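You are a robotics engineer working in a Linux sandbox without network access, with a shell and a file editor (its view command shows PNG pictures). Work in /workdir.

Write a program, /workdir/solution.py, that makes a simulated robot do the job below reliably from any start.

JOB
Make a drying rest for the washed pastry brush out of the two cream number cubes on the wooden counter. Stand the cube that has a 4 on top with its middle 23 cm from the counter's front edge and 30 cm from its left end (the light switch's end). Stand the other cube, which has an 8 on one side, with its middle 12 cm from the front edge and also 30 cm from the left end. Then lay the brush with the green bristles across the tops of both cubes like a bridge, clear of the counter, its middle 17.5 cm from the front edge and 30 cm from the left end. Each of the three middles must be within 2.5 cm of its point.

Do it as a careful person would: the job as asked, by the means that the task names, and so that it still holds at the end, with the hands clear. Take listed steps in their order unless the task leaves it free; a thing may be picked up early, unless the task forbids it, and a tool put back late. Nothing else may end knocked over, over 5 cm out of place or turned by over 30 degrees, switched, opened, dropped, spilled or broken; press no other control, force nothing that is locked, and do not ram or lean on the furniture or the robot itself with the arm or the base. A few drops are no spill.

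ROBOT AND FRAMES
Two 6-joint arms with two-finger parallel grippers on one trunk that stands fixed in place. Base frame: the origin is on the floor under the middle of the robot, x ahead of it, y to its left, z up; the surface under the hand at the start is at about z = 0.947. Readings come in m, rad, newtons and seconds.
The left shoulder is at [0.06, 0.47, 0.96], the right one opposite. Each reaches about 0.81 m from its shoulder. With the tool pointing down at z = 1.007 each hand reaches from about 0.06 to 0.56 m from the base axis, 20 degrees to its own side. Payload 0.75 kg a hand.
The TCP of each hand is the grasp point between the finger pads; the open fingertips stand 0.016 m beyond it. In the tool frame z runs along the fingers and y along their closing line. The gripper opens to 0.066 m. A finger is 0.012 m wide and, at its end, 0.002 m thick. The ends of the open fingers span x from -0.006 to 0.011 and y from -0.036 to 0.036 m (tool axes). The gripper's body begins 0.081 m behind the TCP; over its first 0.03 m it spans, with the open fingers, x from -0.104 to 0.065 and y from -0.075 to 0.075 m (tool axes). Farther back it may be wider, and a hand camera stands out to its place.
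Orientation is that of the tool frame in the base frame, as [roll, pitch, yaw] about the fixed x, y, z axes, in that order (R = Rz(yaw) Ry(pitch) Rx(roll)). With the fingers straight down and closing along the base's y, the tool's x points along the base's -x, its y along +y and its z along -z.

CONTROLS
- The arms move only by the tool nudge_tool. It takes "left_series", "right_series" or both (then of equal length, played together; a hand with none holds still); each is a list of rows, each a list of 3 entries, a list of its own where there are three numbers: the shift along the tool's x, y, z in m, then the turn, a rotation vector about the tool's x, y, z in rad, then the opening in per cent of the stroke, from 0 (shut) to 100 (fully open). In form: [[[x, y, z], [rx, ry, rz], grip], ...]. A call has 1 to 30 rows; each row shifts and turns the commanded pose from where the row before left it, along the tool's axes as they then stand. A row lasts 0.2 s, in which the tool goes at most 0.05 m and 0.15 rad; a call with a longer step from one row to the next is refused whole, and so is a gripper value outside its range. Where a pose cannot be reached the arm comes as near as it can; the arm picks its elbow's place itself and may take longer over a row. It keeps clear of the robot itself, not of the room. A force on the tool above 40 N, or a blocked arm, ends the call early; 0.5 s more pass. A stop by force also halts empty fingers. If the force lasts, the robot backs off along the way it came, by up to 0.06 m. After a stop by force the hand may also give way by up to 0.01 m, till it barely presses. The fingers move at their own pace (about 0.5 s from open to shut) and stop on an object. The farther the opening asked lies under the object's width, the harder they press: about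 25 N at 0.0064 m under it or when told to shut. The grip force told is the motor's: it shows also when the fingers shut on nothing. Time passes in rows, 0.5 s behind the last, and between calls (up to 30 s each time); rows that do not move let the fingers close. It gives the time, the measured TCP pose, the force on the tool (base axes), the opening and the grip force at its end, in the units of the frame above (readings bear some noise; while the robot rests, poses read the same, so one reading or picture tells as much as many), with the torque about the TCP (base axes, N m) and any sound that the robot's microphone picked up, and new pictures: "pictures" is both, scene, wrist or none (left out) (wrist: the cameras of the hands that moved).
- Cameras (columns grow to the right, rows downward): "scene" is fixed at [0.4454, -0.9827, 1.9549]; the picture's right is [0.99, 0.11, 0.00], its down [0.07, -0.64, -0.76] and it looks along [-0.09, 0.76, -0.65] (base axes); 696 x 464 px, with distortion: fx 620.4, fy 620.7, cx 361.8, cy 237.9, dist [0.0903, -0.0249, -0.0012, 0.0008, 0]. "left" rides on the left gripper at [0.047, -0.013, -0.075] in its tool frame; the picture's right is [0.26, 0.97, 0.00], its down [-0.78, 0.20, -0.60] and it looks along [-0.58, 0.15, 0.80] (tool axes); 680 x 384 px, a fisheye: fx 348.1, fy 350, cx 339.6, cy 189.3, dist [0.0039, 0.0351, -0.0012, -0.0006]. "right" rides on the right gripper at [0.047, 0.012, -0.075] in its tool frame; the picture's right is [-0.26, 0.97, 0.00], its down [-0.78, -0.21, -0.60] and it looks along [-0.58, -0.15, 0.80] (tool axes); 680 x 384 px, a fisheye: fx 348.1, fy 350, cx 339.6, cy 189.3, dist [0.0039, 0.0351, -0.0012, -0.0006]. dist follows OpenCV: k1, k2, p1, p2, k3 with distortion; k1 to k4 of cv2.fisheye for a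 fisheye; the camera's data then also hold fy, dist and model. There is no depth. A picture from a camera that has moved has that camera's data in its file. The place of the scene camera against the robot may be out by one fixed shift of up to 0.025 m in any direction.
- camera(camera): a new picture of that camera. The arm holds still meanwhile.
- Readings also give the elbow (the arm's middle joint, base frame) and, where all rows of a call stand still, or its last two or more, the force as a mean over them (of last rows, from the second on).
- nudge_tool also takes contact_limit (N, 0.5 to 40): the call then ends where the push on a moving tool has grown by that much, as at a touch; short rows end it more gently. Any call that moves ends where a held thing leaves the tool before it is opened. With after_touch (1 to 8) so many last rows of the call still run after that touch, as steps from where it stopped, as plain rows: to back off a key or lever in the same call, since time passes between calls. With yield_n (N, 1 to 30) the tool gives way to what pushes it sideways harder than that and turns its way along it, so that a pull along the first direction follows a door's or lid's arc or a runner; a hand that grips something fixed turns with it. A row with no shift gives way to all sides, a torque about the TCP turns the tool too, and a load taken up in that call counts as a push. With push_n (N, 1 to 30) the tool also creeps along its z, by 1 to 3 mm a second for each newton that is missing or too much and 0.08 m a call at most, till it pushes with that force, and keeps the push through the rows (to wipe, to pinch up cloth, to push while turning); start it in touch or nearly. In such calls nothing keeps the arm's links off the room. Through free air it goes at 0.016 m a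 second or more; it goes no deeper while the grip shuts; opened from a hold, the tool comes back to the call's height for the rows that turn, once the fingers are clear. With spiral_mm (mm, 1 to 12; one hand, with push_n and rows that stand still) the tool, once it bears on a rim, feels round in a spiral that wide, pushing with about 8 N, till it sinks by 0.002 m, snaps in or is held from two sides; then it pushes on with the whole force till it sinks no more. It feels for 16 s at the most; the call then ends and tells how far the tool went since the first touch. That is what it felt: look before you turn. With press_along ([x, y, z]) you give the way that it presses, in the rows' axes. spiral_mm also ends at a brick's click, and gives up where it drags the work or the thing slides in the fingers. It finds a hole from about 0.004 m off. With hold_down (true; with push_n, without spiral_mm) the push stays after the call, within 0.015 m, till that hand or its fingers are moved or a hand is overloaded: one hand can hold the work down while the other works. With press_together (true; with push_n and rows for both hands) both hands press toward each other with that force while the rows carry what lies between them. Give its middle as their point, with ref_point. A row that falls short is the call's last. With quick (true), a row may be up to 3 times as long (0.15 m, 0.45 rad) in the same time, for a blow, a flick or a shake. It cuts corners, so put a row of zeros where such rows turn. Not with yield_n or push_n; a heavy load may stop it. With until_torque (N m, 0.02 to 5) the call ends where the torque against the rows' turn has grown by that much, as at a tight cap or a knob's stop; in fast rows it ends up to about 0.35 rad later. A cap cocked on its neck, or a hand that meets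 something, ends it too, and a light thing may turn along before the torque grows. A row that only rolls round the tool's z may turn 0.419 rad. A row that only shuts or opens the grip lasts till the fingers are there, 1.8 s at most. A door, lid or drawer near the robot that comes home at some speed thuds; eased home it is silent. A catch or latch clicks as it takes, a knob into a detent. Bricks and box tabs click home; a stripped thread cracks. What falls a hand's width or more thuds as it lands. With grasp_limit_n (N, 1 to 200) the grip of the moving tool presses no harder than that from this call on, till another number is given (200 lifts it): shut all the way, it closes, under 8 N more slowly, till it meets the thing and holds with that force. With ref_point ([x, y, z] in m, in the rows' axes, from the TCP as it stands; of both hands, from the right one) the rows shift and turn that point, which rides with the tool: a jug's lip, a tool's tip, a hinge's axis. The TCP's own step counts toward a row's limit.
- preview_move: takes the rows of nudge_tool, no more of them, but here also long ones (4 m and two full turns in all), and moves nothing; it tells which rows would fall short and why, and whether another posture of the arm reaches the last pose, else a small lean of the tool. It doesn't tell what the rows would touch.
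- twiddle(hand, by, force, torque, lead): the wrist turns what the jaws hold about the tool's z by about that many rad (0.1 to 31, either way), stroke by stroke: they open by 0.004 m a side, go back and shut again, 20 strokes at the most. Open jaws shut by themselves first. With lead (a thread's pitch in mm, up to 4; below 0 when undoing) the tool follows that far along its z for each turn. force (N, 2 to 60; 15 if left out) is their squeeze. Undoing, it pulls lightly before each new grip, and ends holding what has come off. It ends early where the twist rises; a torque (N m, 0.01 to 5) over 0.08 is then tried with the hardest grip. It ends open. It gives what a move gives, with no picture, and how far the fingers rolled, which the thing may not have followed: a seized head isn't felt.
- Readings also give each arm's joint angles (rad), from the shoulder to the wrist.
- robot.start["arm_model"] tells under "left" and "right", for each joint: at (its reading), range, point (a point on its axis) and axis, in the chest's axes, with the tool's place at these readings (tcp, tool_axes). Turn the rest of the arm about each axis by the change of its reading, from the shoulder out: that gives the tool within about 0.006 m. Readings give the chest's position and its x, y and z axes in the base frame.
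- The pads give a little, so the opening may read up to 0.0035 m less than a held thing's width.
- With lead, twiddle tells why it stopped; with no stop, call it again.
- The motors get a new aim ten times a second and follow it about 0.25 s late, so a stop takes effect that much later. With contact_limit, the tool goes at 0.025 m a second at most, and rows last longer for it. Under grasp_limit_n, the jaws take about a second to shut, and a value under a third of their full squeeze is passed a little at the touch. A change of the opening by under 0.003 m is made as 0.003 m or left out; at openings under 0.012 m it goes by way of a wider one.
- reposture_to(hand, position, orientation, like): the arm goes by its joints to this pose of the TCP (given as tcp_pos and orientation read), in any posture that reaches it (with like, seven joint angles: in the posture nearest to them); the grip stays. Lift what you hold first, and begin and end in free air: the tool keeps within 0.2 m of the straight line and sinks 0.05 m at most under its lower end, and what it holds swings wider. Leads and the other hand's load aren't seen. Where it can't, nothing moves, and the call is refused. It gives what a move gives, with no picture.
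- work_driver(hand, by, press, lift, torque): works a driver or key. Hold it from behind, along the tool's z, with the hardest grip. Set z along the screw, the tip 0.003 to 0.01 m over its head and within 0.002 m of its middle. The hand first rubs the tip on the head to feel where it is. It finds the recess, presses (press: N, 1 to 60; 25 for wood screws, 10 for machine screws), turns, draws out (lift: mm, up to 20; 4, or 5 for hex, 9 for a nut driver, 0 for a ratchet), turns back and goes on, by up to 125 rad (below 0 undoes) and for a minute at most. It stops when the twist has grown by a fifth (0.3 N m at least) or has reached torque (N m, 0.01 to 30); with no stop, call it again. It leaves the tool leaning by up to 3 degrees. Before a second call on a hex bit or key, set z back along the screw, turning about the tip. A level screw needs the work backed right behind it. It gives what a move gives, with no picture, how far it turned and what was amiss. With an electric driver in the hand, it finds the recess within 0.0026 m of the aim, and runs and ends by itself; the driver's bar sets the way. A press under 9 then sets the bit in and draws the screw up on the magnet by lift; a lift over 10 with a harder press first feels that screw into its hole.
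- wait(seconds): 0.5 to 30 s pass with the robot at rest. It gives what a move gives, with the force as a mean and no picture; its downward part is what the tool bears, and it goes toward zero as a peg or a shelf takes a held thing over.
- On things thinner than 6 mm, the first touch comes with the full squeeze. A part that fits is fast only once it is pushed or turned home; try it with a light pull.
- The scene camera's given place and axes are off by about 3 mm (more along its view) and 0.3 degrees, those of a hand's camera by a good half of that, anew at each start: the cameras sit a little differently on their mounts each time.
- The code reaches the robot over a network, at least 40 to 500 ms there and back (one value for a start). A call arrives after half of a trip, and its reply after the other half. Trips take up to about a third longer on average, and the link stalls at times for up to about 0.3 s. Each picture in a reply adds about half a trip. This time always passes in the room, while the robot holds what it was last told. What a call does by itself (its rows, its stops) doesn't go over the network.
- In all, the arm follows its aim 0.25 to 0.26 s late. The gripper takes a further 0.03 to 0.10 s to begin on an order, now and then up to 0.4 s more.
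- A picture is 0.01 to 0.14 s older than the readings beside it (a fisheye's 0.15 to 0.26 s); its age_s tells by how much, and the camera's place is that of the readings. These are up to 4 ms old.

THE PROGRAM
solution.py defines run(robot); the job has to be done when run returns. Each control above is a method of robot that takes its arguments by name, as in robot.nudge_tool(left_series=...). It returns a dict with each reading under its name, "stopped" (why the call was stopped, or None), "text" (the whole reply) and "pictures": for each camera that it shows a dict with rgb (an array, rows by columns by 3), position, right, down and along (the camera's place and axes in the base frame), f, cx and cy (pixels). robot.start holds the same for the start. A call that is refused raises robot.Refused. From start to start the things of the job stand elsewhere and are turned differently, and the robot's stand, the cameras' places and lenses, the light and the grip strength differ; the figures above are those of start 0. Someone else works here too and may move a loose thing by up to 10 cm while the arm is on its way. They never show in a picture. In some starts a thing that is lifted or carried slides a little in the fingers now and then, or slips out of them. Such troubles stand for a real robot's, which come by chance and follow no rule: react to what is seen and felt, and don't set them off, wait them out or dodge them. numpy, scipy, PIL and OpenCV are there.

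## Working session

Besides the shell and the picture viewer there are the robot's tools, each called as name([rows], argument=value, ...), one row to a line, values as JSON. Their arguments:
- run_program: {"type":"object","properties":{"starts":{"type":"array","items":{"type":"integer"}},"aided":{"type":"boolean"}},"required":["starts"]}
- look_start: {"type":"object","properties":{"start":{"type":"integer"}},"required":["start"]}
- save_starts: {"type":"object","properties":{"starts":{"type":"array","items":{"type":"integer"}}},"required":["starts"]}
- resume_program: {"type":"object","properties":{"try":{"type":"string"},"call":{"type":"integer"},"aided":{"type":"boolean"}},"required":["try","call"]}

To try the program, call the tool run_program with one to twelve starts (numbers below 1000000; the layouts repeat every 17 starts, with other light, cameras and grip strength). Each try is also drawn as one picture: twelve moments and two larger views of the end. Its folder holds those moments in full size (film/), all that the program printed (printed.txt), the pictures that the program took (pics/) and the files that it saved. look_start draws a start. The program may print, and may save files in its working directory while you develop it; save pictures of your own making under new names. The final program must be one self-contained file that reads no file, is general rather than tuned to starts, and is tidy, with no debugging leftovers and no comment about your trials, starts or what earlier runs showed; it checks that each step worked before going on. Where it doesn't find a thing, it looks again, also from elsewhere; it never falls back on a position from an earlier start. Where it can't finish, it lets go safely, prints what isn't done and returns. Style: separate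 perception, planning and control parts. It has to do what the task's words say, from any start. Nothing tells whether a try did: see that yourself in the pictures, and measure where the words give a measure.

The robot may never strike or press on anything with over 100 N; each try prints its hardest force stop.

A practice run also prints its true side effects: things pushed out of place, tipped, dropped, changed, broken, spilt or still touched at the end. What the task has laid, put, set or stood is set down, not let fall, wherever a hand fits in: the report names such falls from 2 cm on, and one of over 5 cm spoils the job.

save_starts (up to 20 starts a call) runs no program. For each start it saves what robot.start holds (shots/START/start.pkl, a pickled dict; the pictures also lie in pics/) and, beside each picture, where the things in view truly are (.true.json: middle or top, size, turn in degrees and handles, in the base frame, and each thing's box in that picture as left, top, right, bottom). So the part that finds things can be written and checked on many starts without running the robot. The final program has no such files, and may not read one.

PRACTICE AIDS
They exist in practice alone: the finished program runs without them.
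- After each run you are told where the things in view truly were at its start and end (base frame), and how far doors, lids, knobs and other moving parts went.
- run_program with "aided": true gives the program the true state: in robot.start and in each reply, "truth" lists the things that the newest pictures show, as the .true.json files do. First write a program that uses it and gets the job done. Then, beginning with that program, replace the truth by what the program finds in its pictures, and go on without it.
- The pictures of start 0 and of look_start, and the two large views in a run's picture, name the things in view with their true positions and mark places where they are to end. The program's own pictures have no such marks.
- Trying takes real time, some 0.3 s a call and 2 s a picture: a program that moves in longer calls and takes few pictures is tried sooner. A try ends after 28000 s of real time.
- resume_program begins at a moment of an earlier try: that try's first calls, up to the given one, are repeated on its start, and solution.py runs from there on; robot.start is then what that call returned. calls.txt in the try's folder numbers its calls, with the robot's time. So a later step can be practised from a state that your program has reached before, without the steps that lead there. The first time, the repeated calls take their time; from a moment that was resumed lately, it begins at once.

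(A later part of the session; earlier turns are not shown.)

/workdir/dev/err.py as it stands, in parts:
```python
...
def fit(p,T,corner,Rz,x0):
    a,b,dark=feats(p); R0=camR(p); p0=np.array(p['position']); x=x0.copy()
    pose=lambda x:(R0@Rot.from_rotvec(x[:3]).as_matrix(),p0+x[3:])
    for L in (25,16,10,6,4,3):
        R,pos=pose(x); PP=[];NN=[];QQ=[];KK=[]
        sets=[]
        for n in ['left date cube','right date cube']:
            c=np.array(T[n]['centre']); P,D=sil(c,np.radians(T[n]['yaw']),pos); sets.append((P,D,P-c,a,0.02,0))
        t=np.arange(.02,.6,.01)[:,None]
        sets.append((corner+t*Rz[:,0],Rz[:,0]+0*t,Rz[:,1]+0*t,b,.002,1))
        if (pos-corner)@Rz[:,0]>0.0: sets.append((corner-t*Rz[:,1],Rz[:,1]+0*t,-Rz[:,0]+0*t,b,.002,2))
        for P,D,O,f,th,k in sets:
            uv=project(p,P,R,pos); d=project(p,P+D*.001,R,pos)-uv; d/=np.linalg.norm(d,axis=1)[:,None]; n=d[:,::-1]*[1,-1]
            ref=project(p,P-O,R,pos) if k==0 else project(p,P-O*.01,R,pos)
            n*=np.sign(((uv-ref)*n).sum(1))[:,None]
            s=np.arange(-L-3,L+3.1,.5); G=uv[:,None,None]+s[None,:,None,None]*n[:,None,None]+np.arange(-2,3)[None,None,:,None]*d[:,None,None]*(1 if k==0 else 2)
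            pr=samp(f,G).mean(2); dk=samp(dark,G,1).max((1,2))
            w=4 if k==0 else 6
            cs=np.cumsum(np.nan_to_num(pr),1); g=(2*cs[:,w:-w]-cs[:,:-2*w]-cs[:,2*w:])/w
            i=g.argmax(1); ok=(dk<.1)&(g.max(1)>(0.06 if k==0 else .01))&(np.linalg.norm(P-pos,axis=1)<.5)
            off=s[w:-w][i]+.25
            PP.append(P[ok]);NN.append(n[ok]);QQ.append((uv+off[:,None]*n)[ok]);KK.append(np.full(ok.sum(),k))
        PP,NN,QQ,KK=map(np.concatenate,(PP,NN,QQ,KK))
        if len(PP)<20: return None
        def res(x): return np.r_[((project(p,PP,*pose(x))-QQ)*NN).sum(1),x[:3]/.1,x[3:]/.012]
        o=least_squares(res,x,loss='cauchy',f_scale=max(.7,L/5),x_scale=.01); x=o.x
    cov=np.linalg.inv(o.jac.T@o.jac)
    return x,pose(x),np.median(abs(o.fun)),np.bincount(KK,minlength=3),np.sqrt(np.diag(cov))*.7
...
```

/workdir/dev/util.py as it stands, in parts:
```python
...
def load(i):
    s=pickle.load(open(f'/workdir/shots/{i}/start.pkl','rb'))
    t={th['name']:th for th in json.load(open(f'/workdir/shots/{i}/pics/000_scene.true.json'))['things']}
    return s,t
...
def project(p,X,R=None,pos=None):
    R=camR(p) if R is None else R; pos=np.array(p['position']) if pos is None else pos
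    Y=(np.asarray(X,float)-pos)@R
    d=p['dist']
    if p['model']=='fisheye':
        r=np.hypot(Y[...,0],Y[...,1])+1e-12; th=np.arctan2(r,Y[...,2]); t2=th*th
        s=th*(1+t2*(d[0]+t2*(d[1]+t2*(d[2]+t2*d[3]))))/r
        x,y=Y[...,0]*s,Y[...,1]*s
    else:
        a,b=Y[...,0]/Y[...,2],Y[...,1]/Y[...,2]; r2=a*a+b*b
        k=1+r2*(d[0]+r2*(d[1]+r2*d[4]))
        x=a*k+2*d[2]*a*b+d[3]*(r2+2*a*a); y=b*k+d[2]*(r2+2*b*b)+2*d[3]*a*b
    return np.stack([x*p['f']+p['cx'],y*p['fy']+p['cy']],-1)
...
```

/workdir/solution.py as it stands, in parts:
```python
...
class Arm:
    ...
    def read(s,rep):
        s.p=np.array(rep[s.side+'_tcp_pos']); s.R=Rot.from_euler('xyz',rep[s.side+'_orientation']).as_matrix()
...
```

View /workdir/dev/o.png

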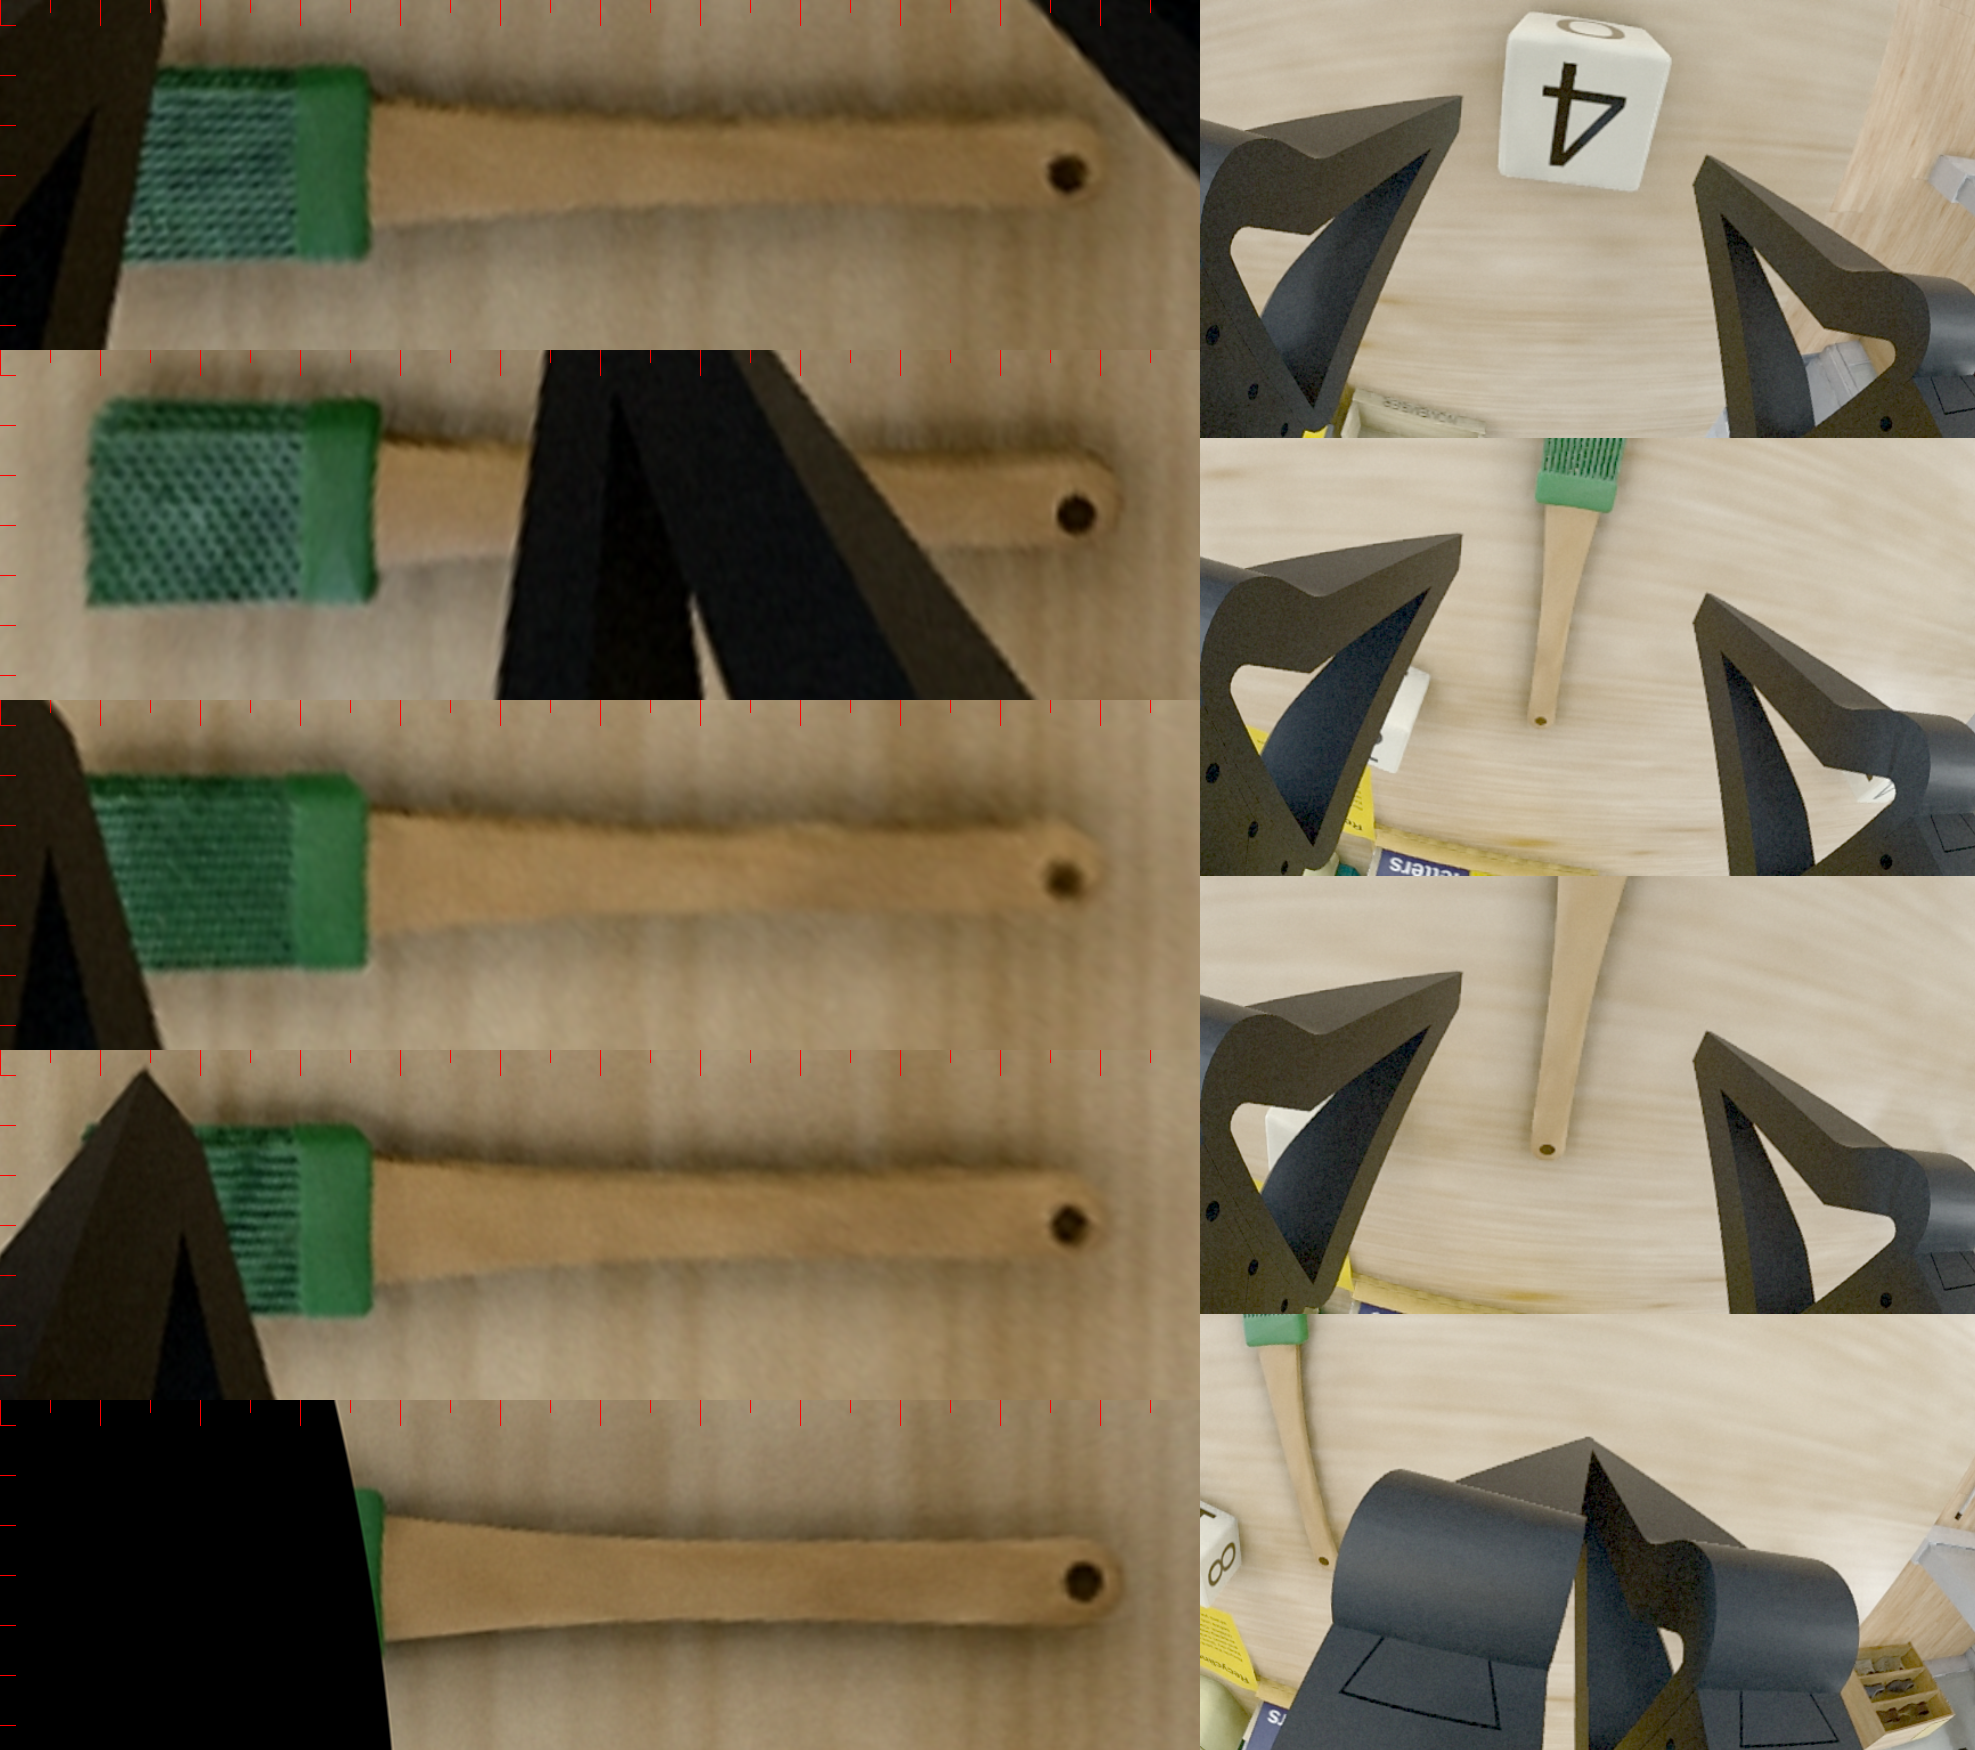

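```bash
cd /workdir; mkdir -p src; cat > src/a_head.py <<'EOF'
"""Build a drying rest from two number cubes and lay the pastry brush across it.

Perception finds the counter's corner, the cubes and the brush by fitting their outlines, and
learns the errors of the cameras and arms from the same pictures. Planning chooses an arm, a
grasp and, where one arm cannot do the whole way, a stop on the counter. Control carries out one
move at a time and looks again after each.
"""
import itertools
from dataclasses import dataclass, field

import cv2
import numpy as np
from scipy.spatial.transform import Rotation

# ======================================================================================
# The job, the things and the hand (metres, radians)
# ======================================================================================

COUNTER_Z = 0.947
FREE_DEPTH = 0.47       # letters and tins stand farther back than this from the front edge
GOALS = {"four": (0.23, 0.30), "eight": (0.12, 0.30), "brush": (0.175, 0.30)}  # front, left
TOLERANCE = 0.025
LABELS = {"four": "the cube with the 4 on top", "eight": "the cube with the 8 on a side",
          "brush": "the brush"}
CUBES = ("four", "eight")

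CUBE_SIZE = 0.05
BRUSH_HALF = np.array([0.103, 0.018, 0.0055])   # the brush's x runs from bristles to handle
BRUSH_NECK = -0.047                             # where the green head meets the handle
HANDLE_PROFILE = ([-0.047, -0.025, 0.0, 0.02, 0.094], [0.0125, 0.010, 0.0083, 0.008, 0.0085])

FULL_OPENING = 0.066
FINGERTIP = 0.016
# Cross-sections of a finger in the tool frame: z, least x, greatest x, thickness.
FINGER_SECTIONS = [(FINGERTIP, -0.006, 0.011, 0.003), (-0.045, -0.030, 0.022, 0.030),
                   (-0.081, -0.045, 0.030, 0.042)]
UP = np.array([0.0, 0.0, 1.0])


# ======================================================================================
# Geometry: poses are 4 x 4 matrices
# ======================================================================================

def make_pose(rotation, position):
    pose = np.eye(4)
    pose[:3, :3], pose[:3, 3] = rotation, position
    return pose


def rotation_of(vector):
    return cv2.Rodrigues(np.asarray(vector, float))[0]


def vector_of(rotation):
    return Rotation.from_matrix(rotation).as_rotvec()


def flat_pose(x, y, z, yaw):
    return make_pose(rotation_of(yaw * UP), (x, y, z))


def yaw_of(pose):
    return np.arctan2(pose[1, 0], pose[0, 0])


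def transform(pose, points):
    return np.asarray(points) @ pose[:3, :3].T + pose[:3, 3]


def to_local(pose, points):
    return (np.asarray(points) - pose[:3, 3]) @ pose[:3, :3]


def displaced(pose, shift=(0.0, 0.0, 0.0), turn=(0.0, 0.0, 0.0)):
    """The pose shifted, and turned about its own origin, along the base axes."""
    return make_pose(rotation_of(turn) @ pose[:3, :3], pose[:3, 3] + shift)


def flat_distance(a, b):
    return float(np.linalg.norm(a[:2, 3] - b[:2, 3]))


def wrap(angle, period=2 * np.pi):
    return (angle + period / 2) % period - period / 2


def unit(vectors):
    return vectors / (np.linalg.norm(vectors, axis=-1, keepdims=True) + 1e-12)


def grid(*axes):
    return np.stack(np.meshgrid(*axes, indexing="ij"), axis=-1)


def finger_corners(side, opening):
    """The corners of one finger (side -1 or 1) in the tool frame, section by section."""
    return np.array([[(x, side * (opening / 2 + out), z) for x in (low, high) for out in (0, thick)]
                     for z, low, high, thick in FINGER_SECTIONS])


EOF
cat > src/b_percept.py <<'EOF'
# ======================================================================================
# Perception: pictures
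# ======================================================================================

class View:
    """One picture with its camera model and the colour channels that the fits use."""

    def __init__(self, picture, camera, tool=None, opening=FULL_OPENING):
        self.camera, self.tool, self.lens = camera, tool, picture
        axes = np.array([picture["right"], picture["down"], picture["along"]], float).T
        self.read_pose = make_pose(Rotation.from_matrix(axes).as_matrix(), picture["position"])
        self.pose = self.read_pose
        self.rgb = picture["rgb"].astype(np.float32)
        self.fingers = self._finger_mask(opening)
        self._make_channels()

    @property
    def eye(self):
        return self.pose[:3, 3]

    def project(self, points, pose=None):
        local = to_local(self.pose if pose is None else pose, points)
        x, y, z = local[..., 0], local[..., 1], local[..., 2]
        k = self.lens["dist"]
        radius = np.hypot(x, y) + 1e-12
        angle = np.arctan2(radius, z)
        if self.lens["model"] == "fisheye":
            t = angle * angle
            scale = angle * (1 + t * (k[0] + t * (k[1] + t * (k[2] + t * k[3])))) / radius
            u, v = x * scale, y * scale
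        else:
            scale = np.tan(np.minimum(angle, 0.95)) / radius
            a, b = x * scale, y * scale
            t = a * a + b * b
            gain = 1 + t * (k[0] + t * (k[1] + t * k[4]))
            u = a * gain + 2 * k[2] * a * b + k[3] * (t + 2 * a * a)
            v = b * gain + k[2] * (t + 2 * b * b) + 2 * k[3] * a * b
        return np.stack([u * self.lens["f"] + self.lens["cx"],
                         v * self.lens["fy"] + self.lens["cy"]], axis=-1)

    def pixels_per_metre(self, point):
        return self.lens["f"] / np.linalg.norm(point - self.eye)

    def on_level(self, point, z):
        """Where the line of sight through the point meets the height z."""
        return self.eye + (point - self.eye) * (z - self.eye[2]) / (point[2] - self.eye[2])

    @staticmethod
    def sample(channel, pixels):
        """The channel at these pixels; NaN outside the picture."""
        flat = np.asarray(pixels, np.float32).reshape(-1, 2)
        padded = np.resize(flat, (-(-len(flat) // 1024), 1024, 2))
        values = cv2.remap(channel, padded, None, cv2.INTER_LINEAR,
                           borderMode=cv2.BORDER_CONSTANT, borderValue=np.nan)
        return values.ravel()[:len(flat)].reshape(np.shape(pixels)[:-1])

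    def at(self, channel, points):
        return self.sample(channel, self.project(points))

    def _finger_mask(self, opening):
        mask = np.zeros(self.rgb.shape[:2], np.uint8)
        if self.tool is not None:
            for side in (-1, 1):
                tip, middle, _ = finger_corners(side, opening)
                pixels = self.project(transform(self.tool, np.linspace(tip, middle, 12)))
                for slab in zip(pixels, pixels[1:]):
                    cv2.fillConvexPoly(mask, cv2.convexHull(np.int32(np.vstack(slab))), 1)
        return cv2.dilate(mask, np.ones((21, 21))) > 0

    def _make_channels(self):
        red, green, blue = cv2.split(cv2.GaussianBlur(self.rgb, (0, 0), 0.7) + 4)
        pale = np.log(blue / red)
        woody = (pale < -0.2) & (pale > -0.9) & (red > 70) & (green < red)
        if woody.sum() < 500:
            woody = np.ones_like(woody)
        level, self.wood_pale = float(np.median(red[woody])), float(np.median(pale[woody]))
        leaf = np.minimum(green - red, green - 0.85 * blue) / level
        self.light = self.rgb.max(axis=2) / level
        self.is_green = (cv2.GaussianBlur(leaf, (0, 0), 1.0) > 0.07) & (green > 1.03 * blue)
        self.is_dark = (red < 0.4 * level) & ~self.is_green
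        solid = self.is_dark & ~self._specks(self.is_dark)
        solid = cv2.dilate(np.uint8(solid), np.ones((5, 5))) > 0
        near_green = cv2.dilate(np.uint8(self.is_green), np.ones((7, 7))) > 0

        def masked(channel, hidden):
            return np.where(hidden, np.nan, channel).astype(np.float32)

        self.pale = pale
        self.cream = masked((blue - float(np.exp(self.wood_pale)) * red) / level, solid | near_green)
        self.orange = masked((red - blue) / level, solid | near_green)
        self.green = masked(np.clip(leaf, -0.1, 0.15), solid & ~near_green)
        # The counter's grain and glare leave this mix unchanged; the floor's wood lies below it.
        self.tint = cv2.GaussianBlur(np.log(green) - 0.62 * np.log(red) - 0.38 * np.log(blue),
                                     (0, 0), 1.0)

    def _specks(self, dark):
        """The dark parts that are small enough to be a digit or the handle's hole."""
        _, labels, stats, _ = cv2.connectedComponentsWithStats(np.uint8(dark))
        largest = 250 if self.tool is None else 3000
        return (stats[:, cv2.CC_STAT_AREA] < largest)[labels] & ~self.fingers


# ======================================================================================
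# Perception: outlines of the cubes and the brush
# ======================================================================================

@dataclass
class Outline:
    """Points on a thing's outline in its own frame, with the channel that drops across it."""
    points: np.ndarray
    tangents: np.ndarray
    outward: np.ndarray
    channel: str
    least_step: float


def cube_outlines(eye):
    """The cube's edges that part a face turned to the eye from one turned away."""
    half, rounding, axes = CUBE_SIZE / 2, 0.0006, np.eye(3)
    parts = []
    for along, (i, j) in enumerate([(1, 2), (0, 2), (0, 1)]):
        for si, sj in itertools.product((-1, 1), repeat=2):
            if (si * eye[i] > half) != (sj * eye[j] > half):
                corner = si * axes[i] + sj * axes[j]
                parts += [(corner * (half - rounding) + t * axes[along], axes[along], corner)
                          for t in np.linspace(-0.019, 0.019, 9)]
    return [Outline(*map(np.array, zip(*parts)), "cream", 0.05)]


def brush_outlines(eye):
    """The rims of head and handle: the lower rim of a wall turned to the eye, else the upper."""
    def rim(stations, top, channel, least_step):
        parts = []
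        for x, y, nx, ny in stations:
            facing = (eye[0] - x) * nx + (eye[1] - y) * ny > 0
            z = -BRUSH_HALF[2] + 0.001 if facing else top
            parts.append(((x, y, z), (-ny, nx, 0.0), (nx, ny, -1.0 if facing else 1.0)))
        return Outline(*map(np.array, zip(*parts)), channel, least_step)

    length, width, height = BRUSH_HALF
    head = [(x, s * width, 0, s) for x in np.linspace(-0.097, -0.053, 7) for s in (-1, 1)]
    head += [(x, y, n, 0) for x, n in ((-length, -1), (BRUSH_NECK, 1))
             for y in np.linspace(-0.012, 0.012, 6)]
    handle = [(x, s * np.interp(x, *HANDLE_PROFILE), 0, s)
              for x in np.linspace(-0.035, 0.094, 16) for s in (-1, 1)]
    handle += [(0.094 + 0.009 * np.cos(a), 0.009 * np.sin(a), np.cos(a), np.sin(a))
               for a in np.linspace(-0.8, 0.8, 5)]
    return [rim(head, height - 0.001, "green", 0.08), rim(handle, 0.003, "orange", 0.04)]


OUTLINES = {"cube": cube_outlines, "brush": brush_outlines}
HALF_SIZES = {"cube": np.full(3, CUBE_SIZE / 2), "brush": BRUSH_HALF}


@dataclass
class Edges:
    """Model points, the pixels where their edges were found, and the edges' normals there."""
    points: np.ndarray
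    pixels: np.ndarray
    normals: np.ndarray

    def errors(self, view, pose, camera_pose=None):
        predicted = view.project(transform(pose, self.points), camera_pose)
        return ((predicted - self.pixels) * self.normals).sum(axis=1)

    def subset(self, keep):
        return Edges(self.points[keep], self.pixels[keep], self.normals[keep])


@dataclass
class Sighting:
    """A thing as fitted in one view."""
    kind: str
    view: View
    pose: np.ndarray
    edges: Edges
    visible: float          # the share of the outline that nothing hides
    support: float          # the share of the visible outline that lies on an edge
    fourness: float = 0.0   # above zero for a 4 on top, below for a 2


def project_outline(view, pose, outline):
    points = transform(pose, outline.points)
    pixels = view.project(points)
    along = unit(view.project(points + outline.tangents @ pose[:3, :3].T * 1e-3) - pixels)
    normals = along[:, ::-1] * (1, -1)
    outward = view.project(points + outline.outward @ pose[:3, :3].T * 1e-3) - pixels
    return pixels, normals * np.sign((normals * outward).sum(axis=1, keepdims=True))


def find_edges(view, kind, pose, reach):
    """Seek each outline point's edge within reach pixels. Also gives the number not hidden."""
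    found, visible, total = [], 0, 0
    offsets = np.arange(-reach - 1.5, reach + 1.6, 0.5)
    for outline in OUTLINES[kind](to_local(pose, view.eye)):
        pixels, normals = project_outline(view, pose, outline)
        lines = pixels[:, None] + offsets[:, None] * normals[:, None]
        profile = np.mean([view.sample(getattr(view, outline.channel),
                                       lines + s * normals[:, None, ::-1] * (1, -1))
                           for s in (-1, 0, 1)], axis=0)
        drop = profile[:, :-6] - profile[:, 6:]
        centres = offsets[3:-3]
        filled = np.nan_to_num(drop, nan=-1.0)
        best = (filled * (1 - 0.4 * (centres / reach) ** 2)).argmax(axis=1)
        height = filled[np.arange(len(best)), best]
        weights = np.clip(filled - 0.6 * height[:, None], 0, None)
        weights *= np.abs(centres - centres[best, None]) <= 1.5
        place = (weights * centres).sum(axis=1) / (weights.sum(axis=1) + 1e-9)
        seen = np.isfinite(drop[:, np.abs(centres) <= 1]).all(axis=1)
        good = seen & (height > outline.least_step)
        found.append((outline.points[good], (pixels + place[:, None] * normals)[good], normals[good]))
        visible, total = visible + seen.sum(), total + len(seen)
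    return Edges(*map(np.concatenate, zip(*found))), visible, total


def fit_outline(view, kind, pose, slack=0.008):
    """Pull a thing's pose onto its edges. Its height and lean give way as the camera may err."""
    distance = np.linalg.norm(pose[:3, 3] - view.eye)
    lift, lean = (0.004 + 0.03 * distance, 0.05) if view.tool is not None else (0.001, 0.01)
    stiffness = 1 / np.array([0.05, 0.05, lift, lean, lean, 1.0]) ** 2
    first = max(3.0, slack * view.pixels_per_metre(pose[:3, 3]))
    change = np.zeros(6)

    def moved(by):
        return displaced(pose, by[:3], by[3:])

    for reach in np.geomspace(first, 2.5, 5).round():
        edges, visible, total = find_edges(view, kind, moved(change), reach)
        if len(edges.points) < 12:
            return None
        for _ in range(3):
            errors = edges.errors(view, moved(change))
            slopes = np.array([edges.errors(view, moved(change + step)) - errors
                               for step in 1e-5 * np.eye(6)]).T / 1e-5
            weights = 1 / (1 + (errors / (0.3 * reach)) ** 2)
            change -= np.linalg.solve(slopes.T * weights @ slopes + np.diag(stiffness),
                                      slopes.T @ (weights * errors) + stiffness * change)
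    fitted = moved(change)
    close = np.abs(edges.errors(view, fitted)) < 1.0 + 0.0005 * view.pixels_per_metre(fitted[:3, 3])
    return Sighting(kind, view, fitted, edges.subset(close), visible / total, close.sum() / visible)


def best_match(view, kind, poses, spread):
    """Of these poses, each also slid across the line of sight, the one with the sharpest outline."""
    best_score, best_pose = -np.inf, None
    slides = grid(*[np.linspace(-spread, spread, 9)] * 2).reshape(-1, 2)
    for pose in poses:
        centre = pose[:3, 3]
        across = unit(np.cross(centre - view.eye, view.pose[:3, 1]))
        shifts = slides @ np.array([across, unit(np.cross(centre - view.eye, across))])
        moves = (view.project(centre + shifts) - view.project(centre))[:, None]
        gap = max(1.5, 0.003 * view.pixels_per_metre(centre))
        score = 0
        for outline in OUTLINES[kind](to_local(pose, view.eye)):
            pixels, normals = project_outline(view, pose, outline)
            channel = getattr(view, outline.channel)
            drop = (view.sample(channel, pixels + moves - gap * normals)
                    - view.sample(channel, pixels + moves + gap * normals))
            score = score + np.nansum(np.clip(drop / outline.least_step, -1, 3), axis=1)
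        if score.max() > best_score:
            place = view.on_level(centre + shifts[score.argmax()], centre[2])
            best_score, best_pose = score.max(), make_pose(pose[:3, :3], place)
    return best_pose


# ======================================================================================
# Perception: finding the cubes and the brush
# ======================================================================================

FACE_PIXELS = 40
DIGIT_STROKES = {   # centre lines on a face one unit wide, y upward
    4: [[(0.09, -0.28), (0.09, 0.27), (-0.19, -0.12), (0.21, -0.12)]],
    2: [[(-0.16, 0.17), (-0.10, 0.25), (0.0, 0.27), (0.11, 0.24), (0.15, 0.14), (0.10, 0.02),
         (-0.10, -0.15), (-0.17, -0.26), (0.19, -0.26)]],
}


def digit_template(digit):
    canvas = np.zeros((FACE_PIXELS * 4,) * 2, np.uint8)
    strokes = [np.int32((np.array(s) * (1, -1) + 0.5) * len(canvas)) for s in DIGIT_STROKES[digit]]
    cv2.polylines(canvas, strokes, False, 255, 10)
    small = cv2.resize(np.float32(canvas), (FACE_PIXELS,) * 2, interpolation=cv2.INTER_AREA)
    return cv2.GaussianBlur(small, (0, 0), 1.2)[6:-6, 6:-6]


def face_ink(view, pose, normal):
    """How much darker than its paint each spot of a face is, as seen from outside the cube."""
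    right = np.roll(np.abs(normal), 1)
    ticks = (np.arange(FACE_PIXELS) + 0.5) / FACE_PIXELS - 0.5
    points = (grid(ticks, ticks) @ np.array([np.cross(right, normal), right]) + normal / 2) * CUBE_SIZE
    light = view.at(view.light, transform(pose, points))
    if np.isfinite(light).mean() < 0.7:
        return np.zeros_like(light)
    return np.nan_to_num(np.clip(1 - light / np.nanpercentile(light, 70), 0, 1))


def has_digit(view, pose):
    facing = to_local(pose, view.eye) @ np.vstack([np.eye(3), -np.eye(3)]).T
    faces = np.vstack([np.eye(3), -np.eye(3)])[facing > 0.6 * facing.max()]
    return any(0.05 < (face_ink(view, pose, normal)[7:-7, 7:-7] > 0.3).mean() < 0.6 for normal in faces)


def read_top(view, pose):
    """Above zero where the top face shows a 4, below zero for a 2, zero where it is unclear."""
    ink = cv2.GaussianBlur(face_ink(view, pose, UP), (0, 0), 0.8)[3:-3, 3:-3]
    match = {digit: max(cv2.matchTemplate(ink, np.rot90(digit_template(digit), k).copy(),
                                          cv2.TM_CCOEFF_NORMED).max() for k in range(4))
             for digit in DIGIT_STROKES}
    return float(match[4] - match[2]) if max(match.values()) > 0.55 else 0.0


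def search_area(z, step):
    """The places at this height that either arm could reach."""
    return grid(np.arange(-0.1, 0.9, step), np.arange(-1.2, 1.2, step), [z])[:, :, 0]


def peaks(score, places, least, spacing, count):
    score, places, found = np.nan_to_num(score, nan=-1.0).ravel(), places.reshape(-1, 3), []
    while len(found) < count and score.max() > least:
        found.append(places[score.argmax()])
        score[np.linalg.norm(places - found[-1], axis=1) < spacing] = -1
    return found


def disc_points(view, centres, radii):
    """Rings round each centre, square to the line of sight."""
    sight = unit(centres - view.eye)
    across = unit(np.cross(sight, view.pose[:3, 1]))
    angles = np.linspace(0, 2 * np.pi, 12, endpoint=False)[:, None]
    ring = np.cos(angles) * across[:, None] + np.sin(angles) * np.cross(sight, across)[:, None]
    return np.concatenate([centres[:, None] + radius * ring for radius in radii], axis=1)


def cube_candidates(view):
    places = search_area(COUNTER_Z + CUBE_SIZE / 2, 0.007).reshape(-1, 3)
    sight = places - view.eye
    steep = np.linalg.norm(sight[:, :2], axis=1) < -3.5 * sight[:, 2]
    places = places[steep & np.isfinite(view.at(view.light, places))]
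    inside = view.at(view.cream, disc_points(view, places, (0.012, 0.022)))
    around = view.at(view.cream, disc_points(view, places, (0.049,)))
    inner, outer = np.isfinite(inside).sum(axis=1), np.isfinite(around).sum(axis=1)
    ground = np.sort(around, axis=1)[np.arange(len(places)), outer * 6 // 10]
    rise = np.nansum(np.clip(inside - ground[:, None], -0.1, 0.15), axis=1) / np.maximum(inner, 18)
    return peaks(np.where(outer >= 4, rise, -1), places, 0.035, 0.035, 14)


def find_cubes(view):
    found = []
    for place in cube_candidates(view):
        poses = [flat_pose(*place, yaw) for yaw in np.arange(9) * np.pi / 18]
        cube = fit_outline(view, "cube", best_match(view, "cube", poses, 0.016))
        if cube and cube.visible > 0.45 and cube.support > 0.6 and has_digit(view, cube.pose):
            cube.fourness = read_top(view, cube.pose)
            found.append(cube)
    found.sort(key=lambda cube: -len(cube.edges.points))
    return [cube for i, cube in enumerate(found)
            if all(flat_distance(cube.pose, other.pose) > 0.04 for other in found[:i])]


def find_brush(view, level):
    """The brush, taken to lie this high over the counter."""
    z = COUNTER_Z + level + BRUSH_HALF[2]
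    places = search_area(z, 0.004)
    green = np.nan_to_num(view.at(np.float32(view.is_green), places))
    score = cv2.blur(green, (9, 9)) - 1.5 * cv2.blur(green, (31, 31))
    found = []
    for head in peaks(score, places, 0.2, 0.06, 3):
        poses = [flat_pose(*head, yaw) @ flat_pose(0.075, 0, 0, 0)
                 for yaw in np.arange(90) * np.pi / 45]
        brush = fit_outline(view, "brush", best_match(view, "brush", poses, 0.016))
        if brush and brush.visible > 0.4 and brush.support > 0.6:
            found.append(brush)
    return max(found, key=lambda brush: len(brush.edges.points), default=None)


EOF
cat > dev/lib.py <<'EOF'
import glob, sys, types
sys.path.insert(0,'/workdir/dev')
from util import load, pickle, json, np, cv2, Rot
src=''.join(open(f).read() for f in sorted(glob.glob('/workdir/src/[a-y]_*.py')))
open('/workdir/dev/sol.py','w').write(src)
import sol as S
def tool_of(rep,side): return S.make_pose(Rot.from_euler('xyz',rep[side+'_orientation']).as_matrix(),rep[side+'_tcp_pos'])
def view_of(rep,cam):
    if cam=='scene': return S.View(rep['pictures'][cam],cam)
    return S.View(rep['pictures'][cam],cam,tool_of(rep,cam),rep[cam+'_grip_width'])
def draw(view,sights):
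    im=view.rgb.astype(np.uint8).copy()
    for s in sights:
        for o in S.OUTLINES[s.kind](S.to_local(s.pose,view.eye)):
            for u in view.project(S.transform(s.pose,o.points)): cv2.circle(im,tuple(np.int32(u.round())),1,(255,0,0),-1)
        for u in s.edges.pixels: cv2.circle(im,tuple(np.int32(u.round())),1,(0,0,255),-1)
    return im
def montage(tiles,n=3,path='/workdir/dev/o.png',scale=1):
    h=max(t.shape[0] for t in tiles);w=max(t.shape[1] for t in tiles)
    tiles=[np.pad(t,((0,h-t.shape[0]),(0,w-t.shape[1]),(0,0))) for t in tiles]
    while len(tiles)%n: tiles.append(tiles[0]*0)
    m=np.vstack([np.hstack(tiles[r*n:r*n+n]) for r in range(len(tiles)//n)])
    cv2.imwrite(path,cv2.resize(m,None,fx=scale,fy=scale,interpolation=cv2.INTER_AREA)[...,::-1])
EOF
cat > dev/t1.py <<'EOF'
from lib import *
import time,os
ids=sorted(int(d) for d in os.listdir('/workdir/shots'))
if len(sys.argv)>2: ids=[i for i in ids if i>=int(sys.argv[2])]
for i in ids:
    s,t=load(i); t0=time.time()
    v=view_of(s,sys.argv[1]); cs=S.find_cubes(v); b=S.find_brush(v,0)
    out=[]
    for c in cs+([b] if b else []):
        n=min([k for k in t if 'centre' in t[k]],key=lambda k:np.linalg.norm(c.pose[:2,3]-t[k]['centre'][:2]))
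        e=(c.pose[:3,3]-t[n]['centre'])*1e3; dy=np.degrees(S.wrap(S.yaw_of(c.pose)-np.radians(t[n]['yaw']),np.pi/2 if c.kind=='cube' else 2*np.pi))
        out.append('%s(%.0f,%.0f,%.0f|%.0f) v%.2f s%.2f %+.2f'%(n[0],*e,dy,c.visible,c.support,c.fourness))
    print(i,' ; '.join(sorted(out)),'%.1fs'%(time.time()-t0))
EOF
cd dev; python3 t1.py scene;  python3 t1.py left
```

```text
0 p(-1,-14,-0|-179) v0.97 s0.97 +0.00 ; p(-193,127,19|-1) v0.48 s0.69 +0.00 ; r(262,-78,0|28) v0.46 s0.72 +0.00 ; r(308,165,-0|9) v0.52 s0.82 +0.00 0.7s
1 l(3,-16,-0|0) v1.00 s1.00 +0.35 ; p(5,-13,-1|-179) v1.00 s0.83 +0.00 ; r(0,-13,-0|-2) v1.00 s1.00 -0.18 0.4s
2 l(1,-12,-0|2) v1.00 s0.81 +0.27 ; p(4,-5,-1|-179) v1.00 s0.76 +0.00 ; r(3,-5,-0|5) v1.00 s0.81 -0.23 0.4s
3 l(-9,-4,-0|-3) v1.00 s0.93 +0.29 ; p(-6,-3,-1|-180) v0.97 s1.00 +0.00 ; r(-10,-4,-0|1) v0.72 s1.00 -0.11 0.5s
4 l(2,-2,-0|0) v1.00 s0.98 +0.25 ; p(3,-0,-1|179) v0.98 s0.95 +0.00 ; r(-1,1,0|-0) v1.00 s1.00 -0.23 ; r(225,-220,0|16) v0.67 s0.67 +0.00 0.4s
5 l(-10,-30,-0|-4) v1.00 s0.98 +0.26 ; p(-5,-22,-1|-179) v1.00 s0.78 +0.00 ; r(-10,-22,-0|-4) v1.00 s1.00 -0.26 0.4s
6 l(4,6,-0|-0) v1.00 s1.00 +0.25 ; p(4,9,-1|180) v0.94 s0.95 +0.00 ; r(2,11,0|-1) v1.00 s0.96 -0.28 0.4s
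7 l(12,-27,-0|2) v1.00 s0.70 +0.28 ; p(14,-17,-1|-179) v0.87 s0.85 +0.00 ; r(12,-14,-0|-3) v1.00 s0.81 -0.22 ; r(302,-48,0|26) v0.61 s0.73 +0.00 0.4s
8 l(-22,-28,-0|-3) v1.00 s0.93 +0.27 ; l(383,-114,0|43) v0.63 s0.62 +0.00 ; r(-23,-12,-0|-0) v1.00 s1.00 -0.21 0.4s
9 l(-4,-15,-0|-2) v1.00 s0.98 +0.28 ; p(-2,-8,-1|-180) v1.00 s0.83 +0.00 ; r(-3,-7,-0|1) v1.00 s0.72 -0.22 0.4s
10 l(9,6,-0|-0) v1.00 s1.00 +0.24 ; p(13,11,-1|179) v0.98 s0.73 +0.00 ; r(-426,-944,-0|9) v0.96 s0.71 +0.12 ; r(-537,-528,0|-23) v0.50 s0.67 +0.00 0.4s
11 l(-15,-14,-0|-1) v1.00 s1.00 +0.25 ; l(-93,399,0|-11) v0.48 s0.73 +0.00 ; p(-10,-10,-1|-179) v1.00 s0.89 +0.00 ; r(-12,-6,-0|-2) v1.00 s1.00 -0.20 0.4s
12 l(9,-12,-0|3) v1.00 s0.96 +0.27 ; p(8,-3,-1|-180) v0.97 s0.97 +0.00 ; r(4,-6,-0|4) v1.00 s1.00 -0.29 0.4s
13 l(-0,-35,-0|-1) v1.00 s0.96 +0.36 ; p(4,-25,-1|-178) v1.00 s0.75 +0.00 ; r(1,-25,-0|-1) v1.00 s0.74 -0.25 ; r(386,78,-0|3) v0.52 s0.79 +0.00 0.4s
14 l(-0,26,-0|4) v1.00 s0.93 +0.30 ; p(8,30,-1|179) v1.00 s0.68 +0.00 ; r(2,38,-0|-6) v1.00 s0.89 -0.34 0.6s
15 l(-115,783,0|38) v0.46 s0.72 +0.00 ; l(3,-15,-0|1) v1.00 s0.72 +0.25 ; p(7,-8,-0|-178) v1.00 s0.73 +0.00 ; r(3,-6,-0|4) v1.00 s0.83 -0.18 0.5s
16 p(-7,-15,-1|-180) v0.98 s0.98 +0.00 ; r(-9,-15,-0|-3) v1.00 s0.87 -0.16 0.6s
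0 l(10,-3,2|-1) v1.00 s1.00 +0.21 ; p(8,-12,-22|179) v0.59 s0.84 +0.00 0.3s
1 l(0,5,1|-7) v1.00 s1.00 +0.18 0.2s
2  0.2s
3 l(-4,-5,-11|-2) v1.00 s1.00 +0.33 ; p(-8,-1,3|-179) v0.60 s0.89 +0.00 0.3s
4 l(-233,289,-6|-37) v0.63 s0.65 +0.00 0.2s
5 l(2,-7,1|2) v0.70 s1.00 +0.20 0.2s
6 l(-298,277,8|20) v0.52 s0.68 +0.00 ; l(-366,233,-6|17) v0.96 s0.62 +0.00 0.2s
7 l(-2,8,-4|1) v1.00 s1.00 +0.22 0.2s
8 l(-9,-5,-16|-0) v1.00 s1.00 +0.23 0.3s
9 l(4,0,3|3) v1.00 s1.00 +0.21 0.3s
10 l(-19,12,-11|5) v0.70 s1.00 +0.26 0.3s
11 l(6,16,4|3) v1.00 s1.00 +0.20 0.3s
12 l(-4,1,-6|-1) v0.65 s0.91 +0.00 ; p(4,0,-15|180) v0.98 s0.89 +0.00 ; r(-3,-2,-4|0) v1.00 s1.00 -0.20 0.3s
13 l(5,12,7|1) v1.00 s1.00 +0.23 ; p(29,-9,-27|-178) v0.57 s0.94 +0.00 0.3s
14  0.2s
15 l(-13,-6,-6|2) v1.00 s1.00 +0.21 0.3s
16 l(-1,7,3|1) v1.00 s1.00 +0.25 ; p(8,5,-7|-178) v0.51 s1.00 +0.00 0.3s
```

```bash
cd /workdir/dev; cat > v6.py <<'EOF'
from lib import *
tiles=[]
for i,n in [(0,'left date cube'),(16,'left date cube'),(8,'pastry brush'),(14,'pastry brush'),(7,'left date cube'),(15,'left date cube')]:
    s,t=load(i); v=view_of(s,'scene'); th=t[n]; kind='cube' if 'cube' in n else 'brush'
    P=S.flat_pose(*th['centre'],np.radians(th['yaw'])); P=S.best_match(v,kind,[P],0.03); P=S.best_match(v,kind,[P],0.01); r=S.fit_outline(v,kind,P)
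    print(i,r.visible,r.support,S.has_digit(v,r.pose),[np.round(np.linalg.norm(c-P[:3,3]),3) for c in S.cube_candidates(v)])
    c=v.project(P[:3,3]); k=4.5 if kind=='brush' else 7; M=np.array([[k,0,300-k*c[0]],[0,k,140-k*c[1]]])
    g=lambda x,lo,hi: np.repeat(np.uint8(np.clip((np.nan_to_num(x,nan=lo)-lo)/(hi-lo),0,1)*255)[...,None],3,2)
    for im in [v.rgb.astype(np.uint8),g(v.cream,-.15,.4) if kind=='cube' else g(v.orange,0,.6),g(v.pale,-.8,.1) if kind=='cube' else g(v.green,-.1,.15)]:
        im=cv2.warpAffine(im,M,(600,280),flags=cv2.INTER_CUBIC)
        for o in S.OUTLINES[kind](S.to_local(r.pose,v.eye)):
            for u in v.project(S.transform(r.pose,o.points)): cv2.circle(im,tuple(np.int32((M@[*u,1]).round())),1,(255,0,0),-1)
        for u in r.edges.pixels: cv2.circle(im,tuple(np.int32((M@[*u,1]).round())),1,(0,0,255),-1)
        tiles.append(im)
montage(tiles,scale=.85)
EOF
python3 v6.py | sed 's/np.float64//g'
```

```text
Traceback (most recent call last):
  File "/workdir/dev/v6.py", line 6, in <module>
    print(i,r.visible,r.support,S.has_digit(v,r.pose),[np.round(np.linalg.norm(c-P[:3,3]),3) for c in S.cube_candidates(v)])
            ^^^^^^^^^
AttributeError: 'NoneType' object has no attribute 'visible'
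```

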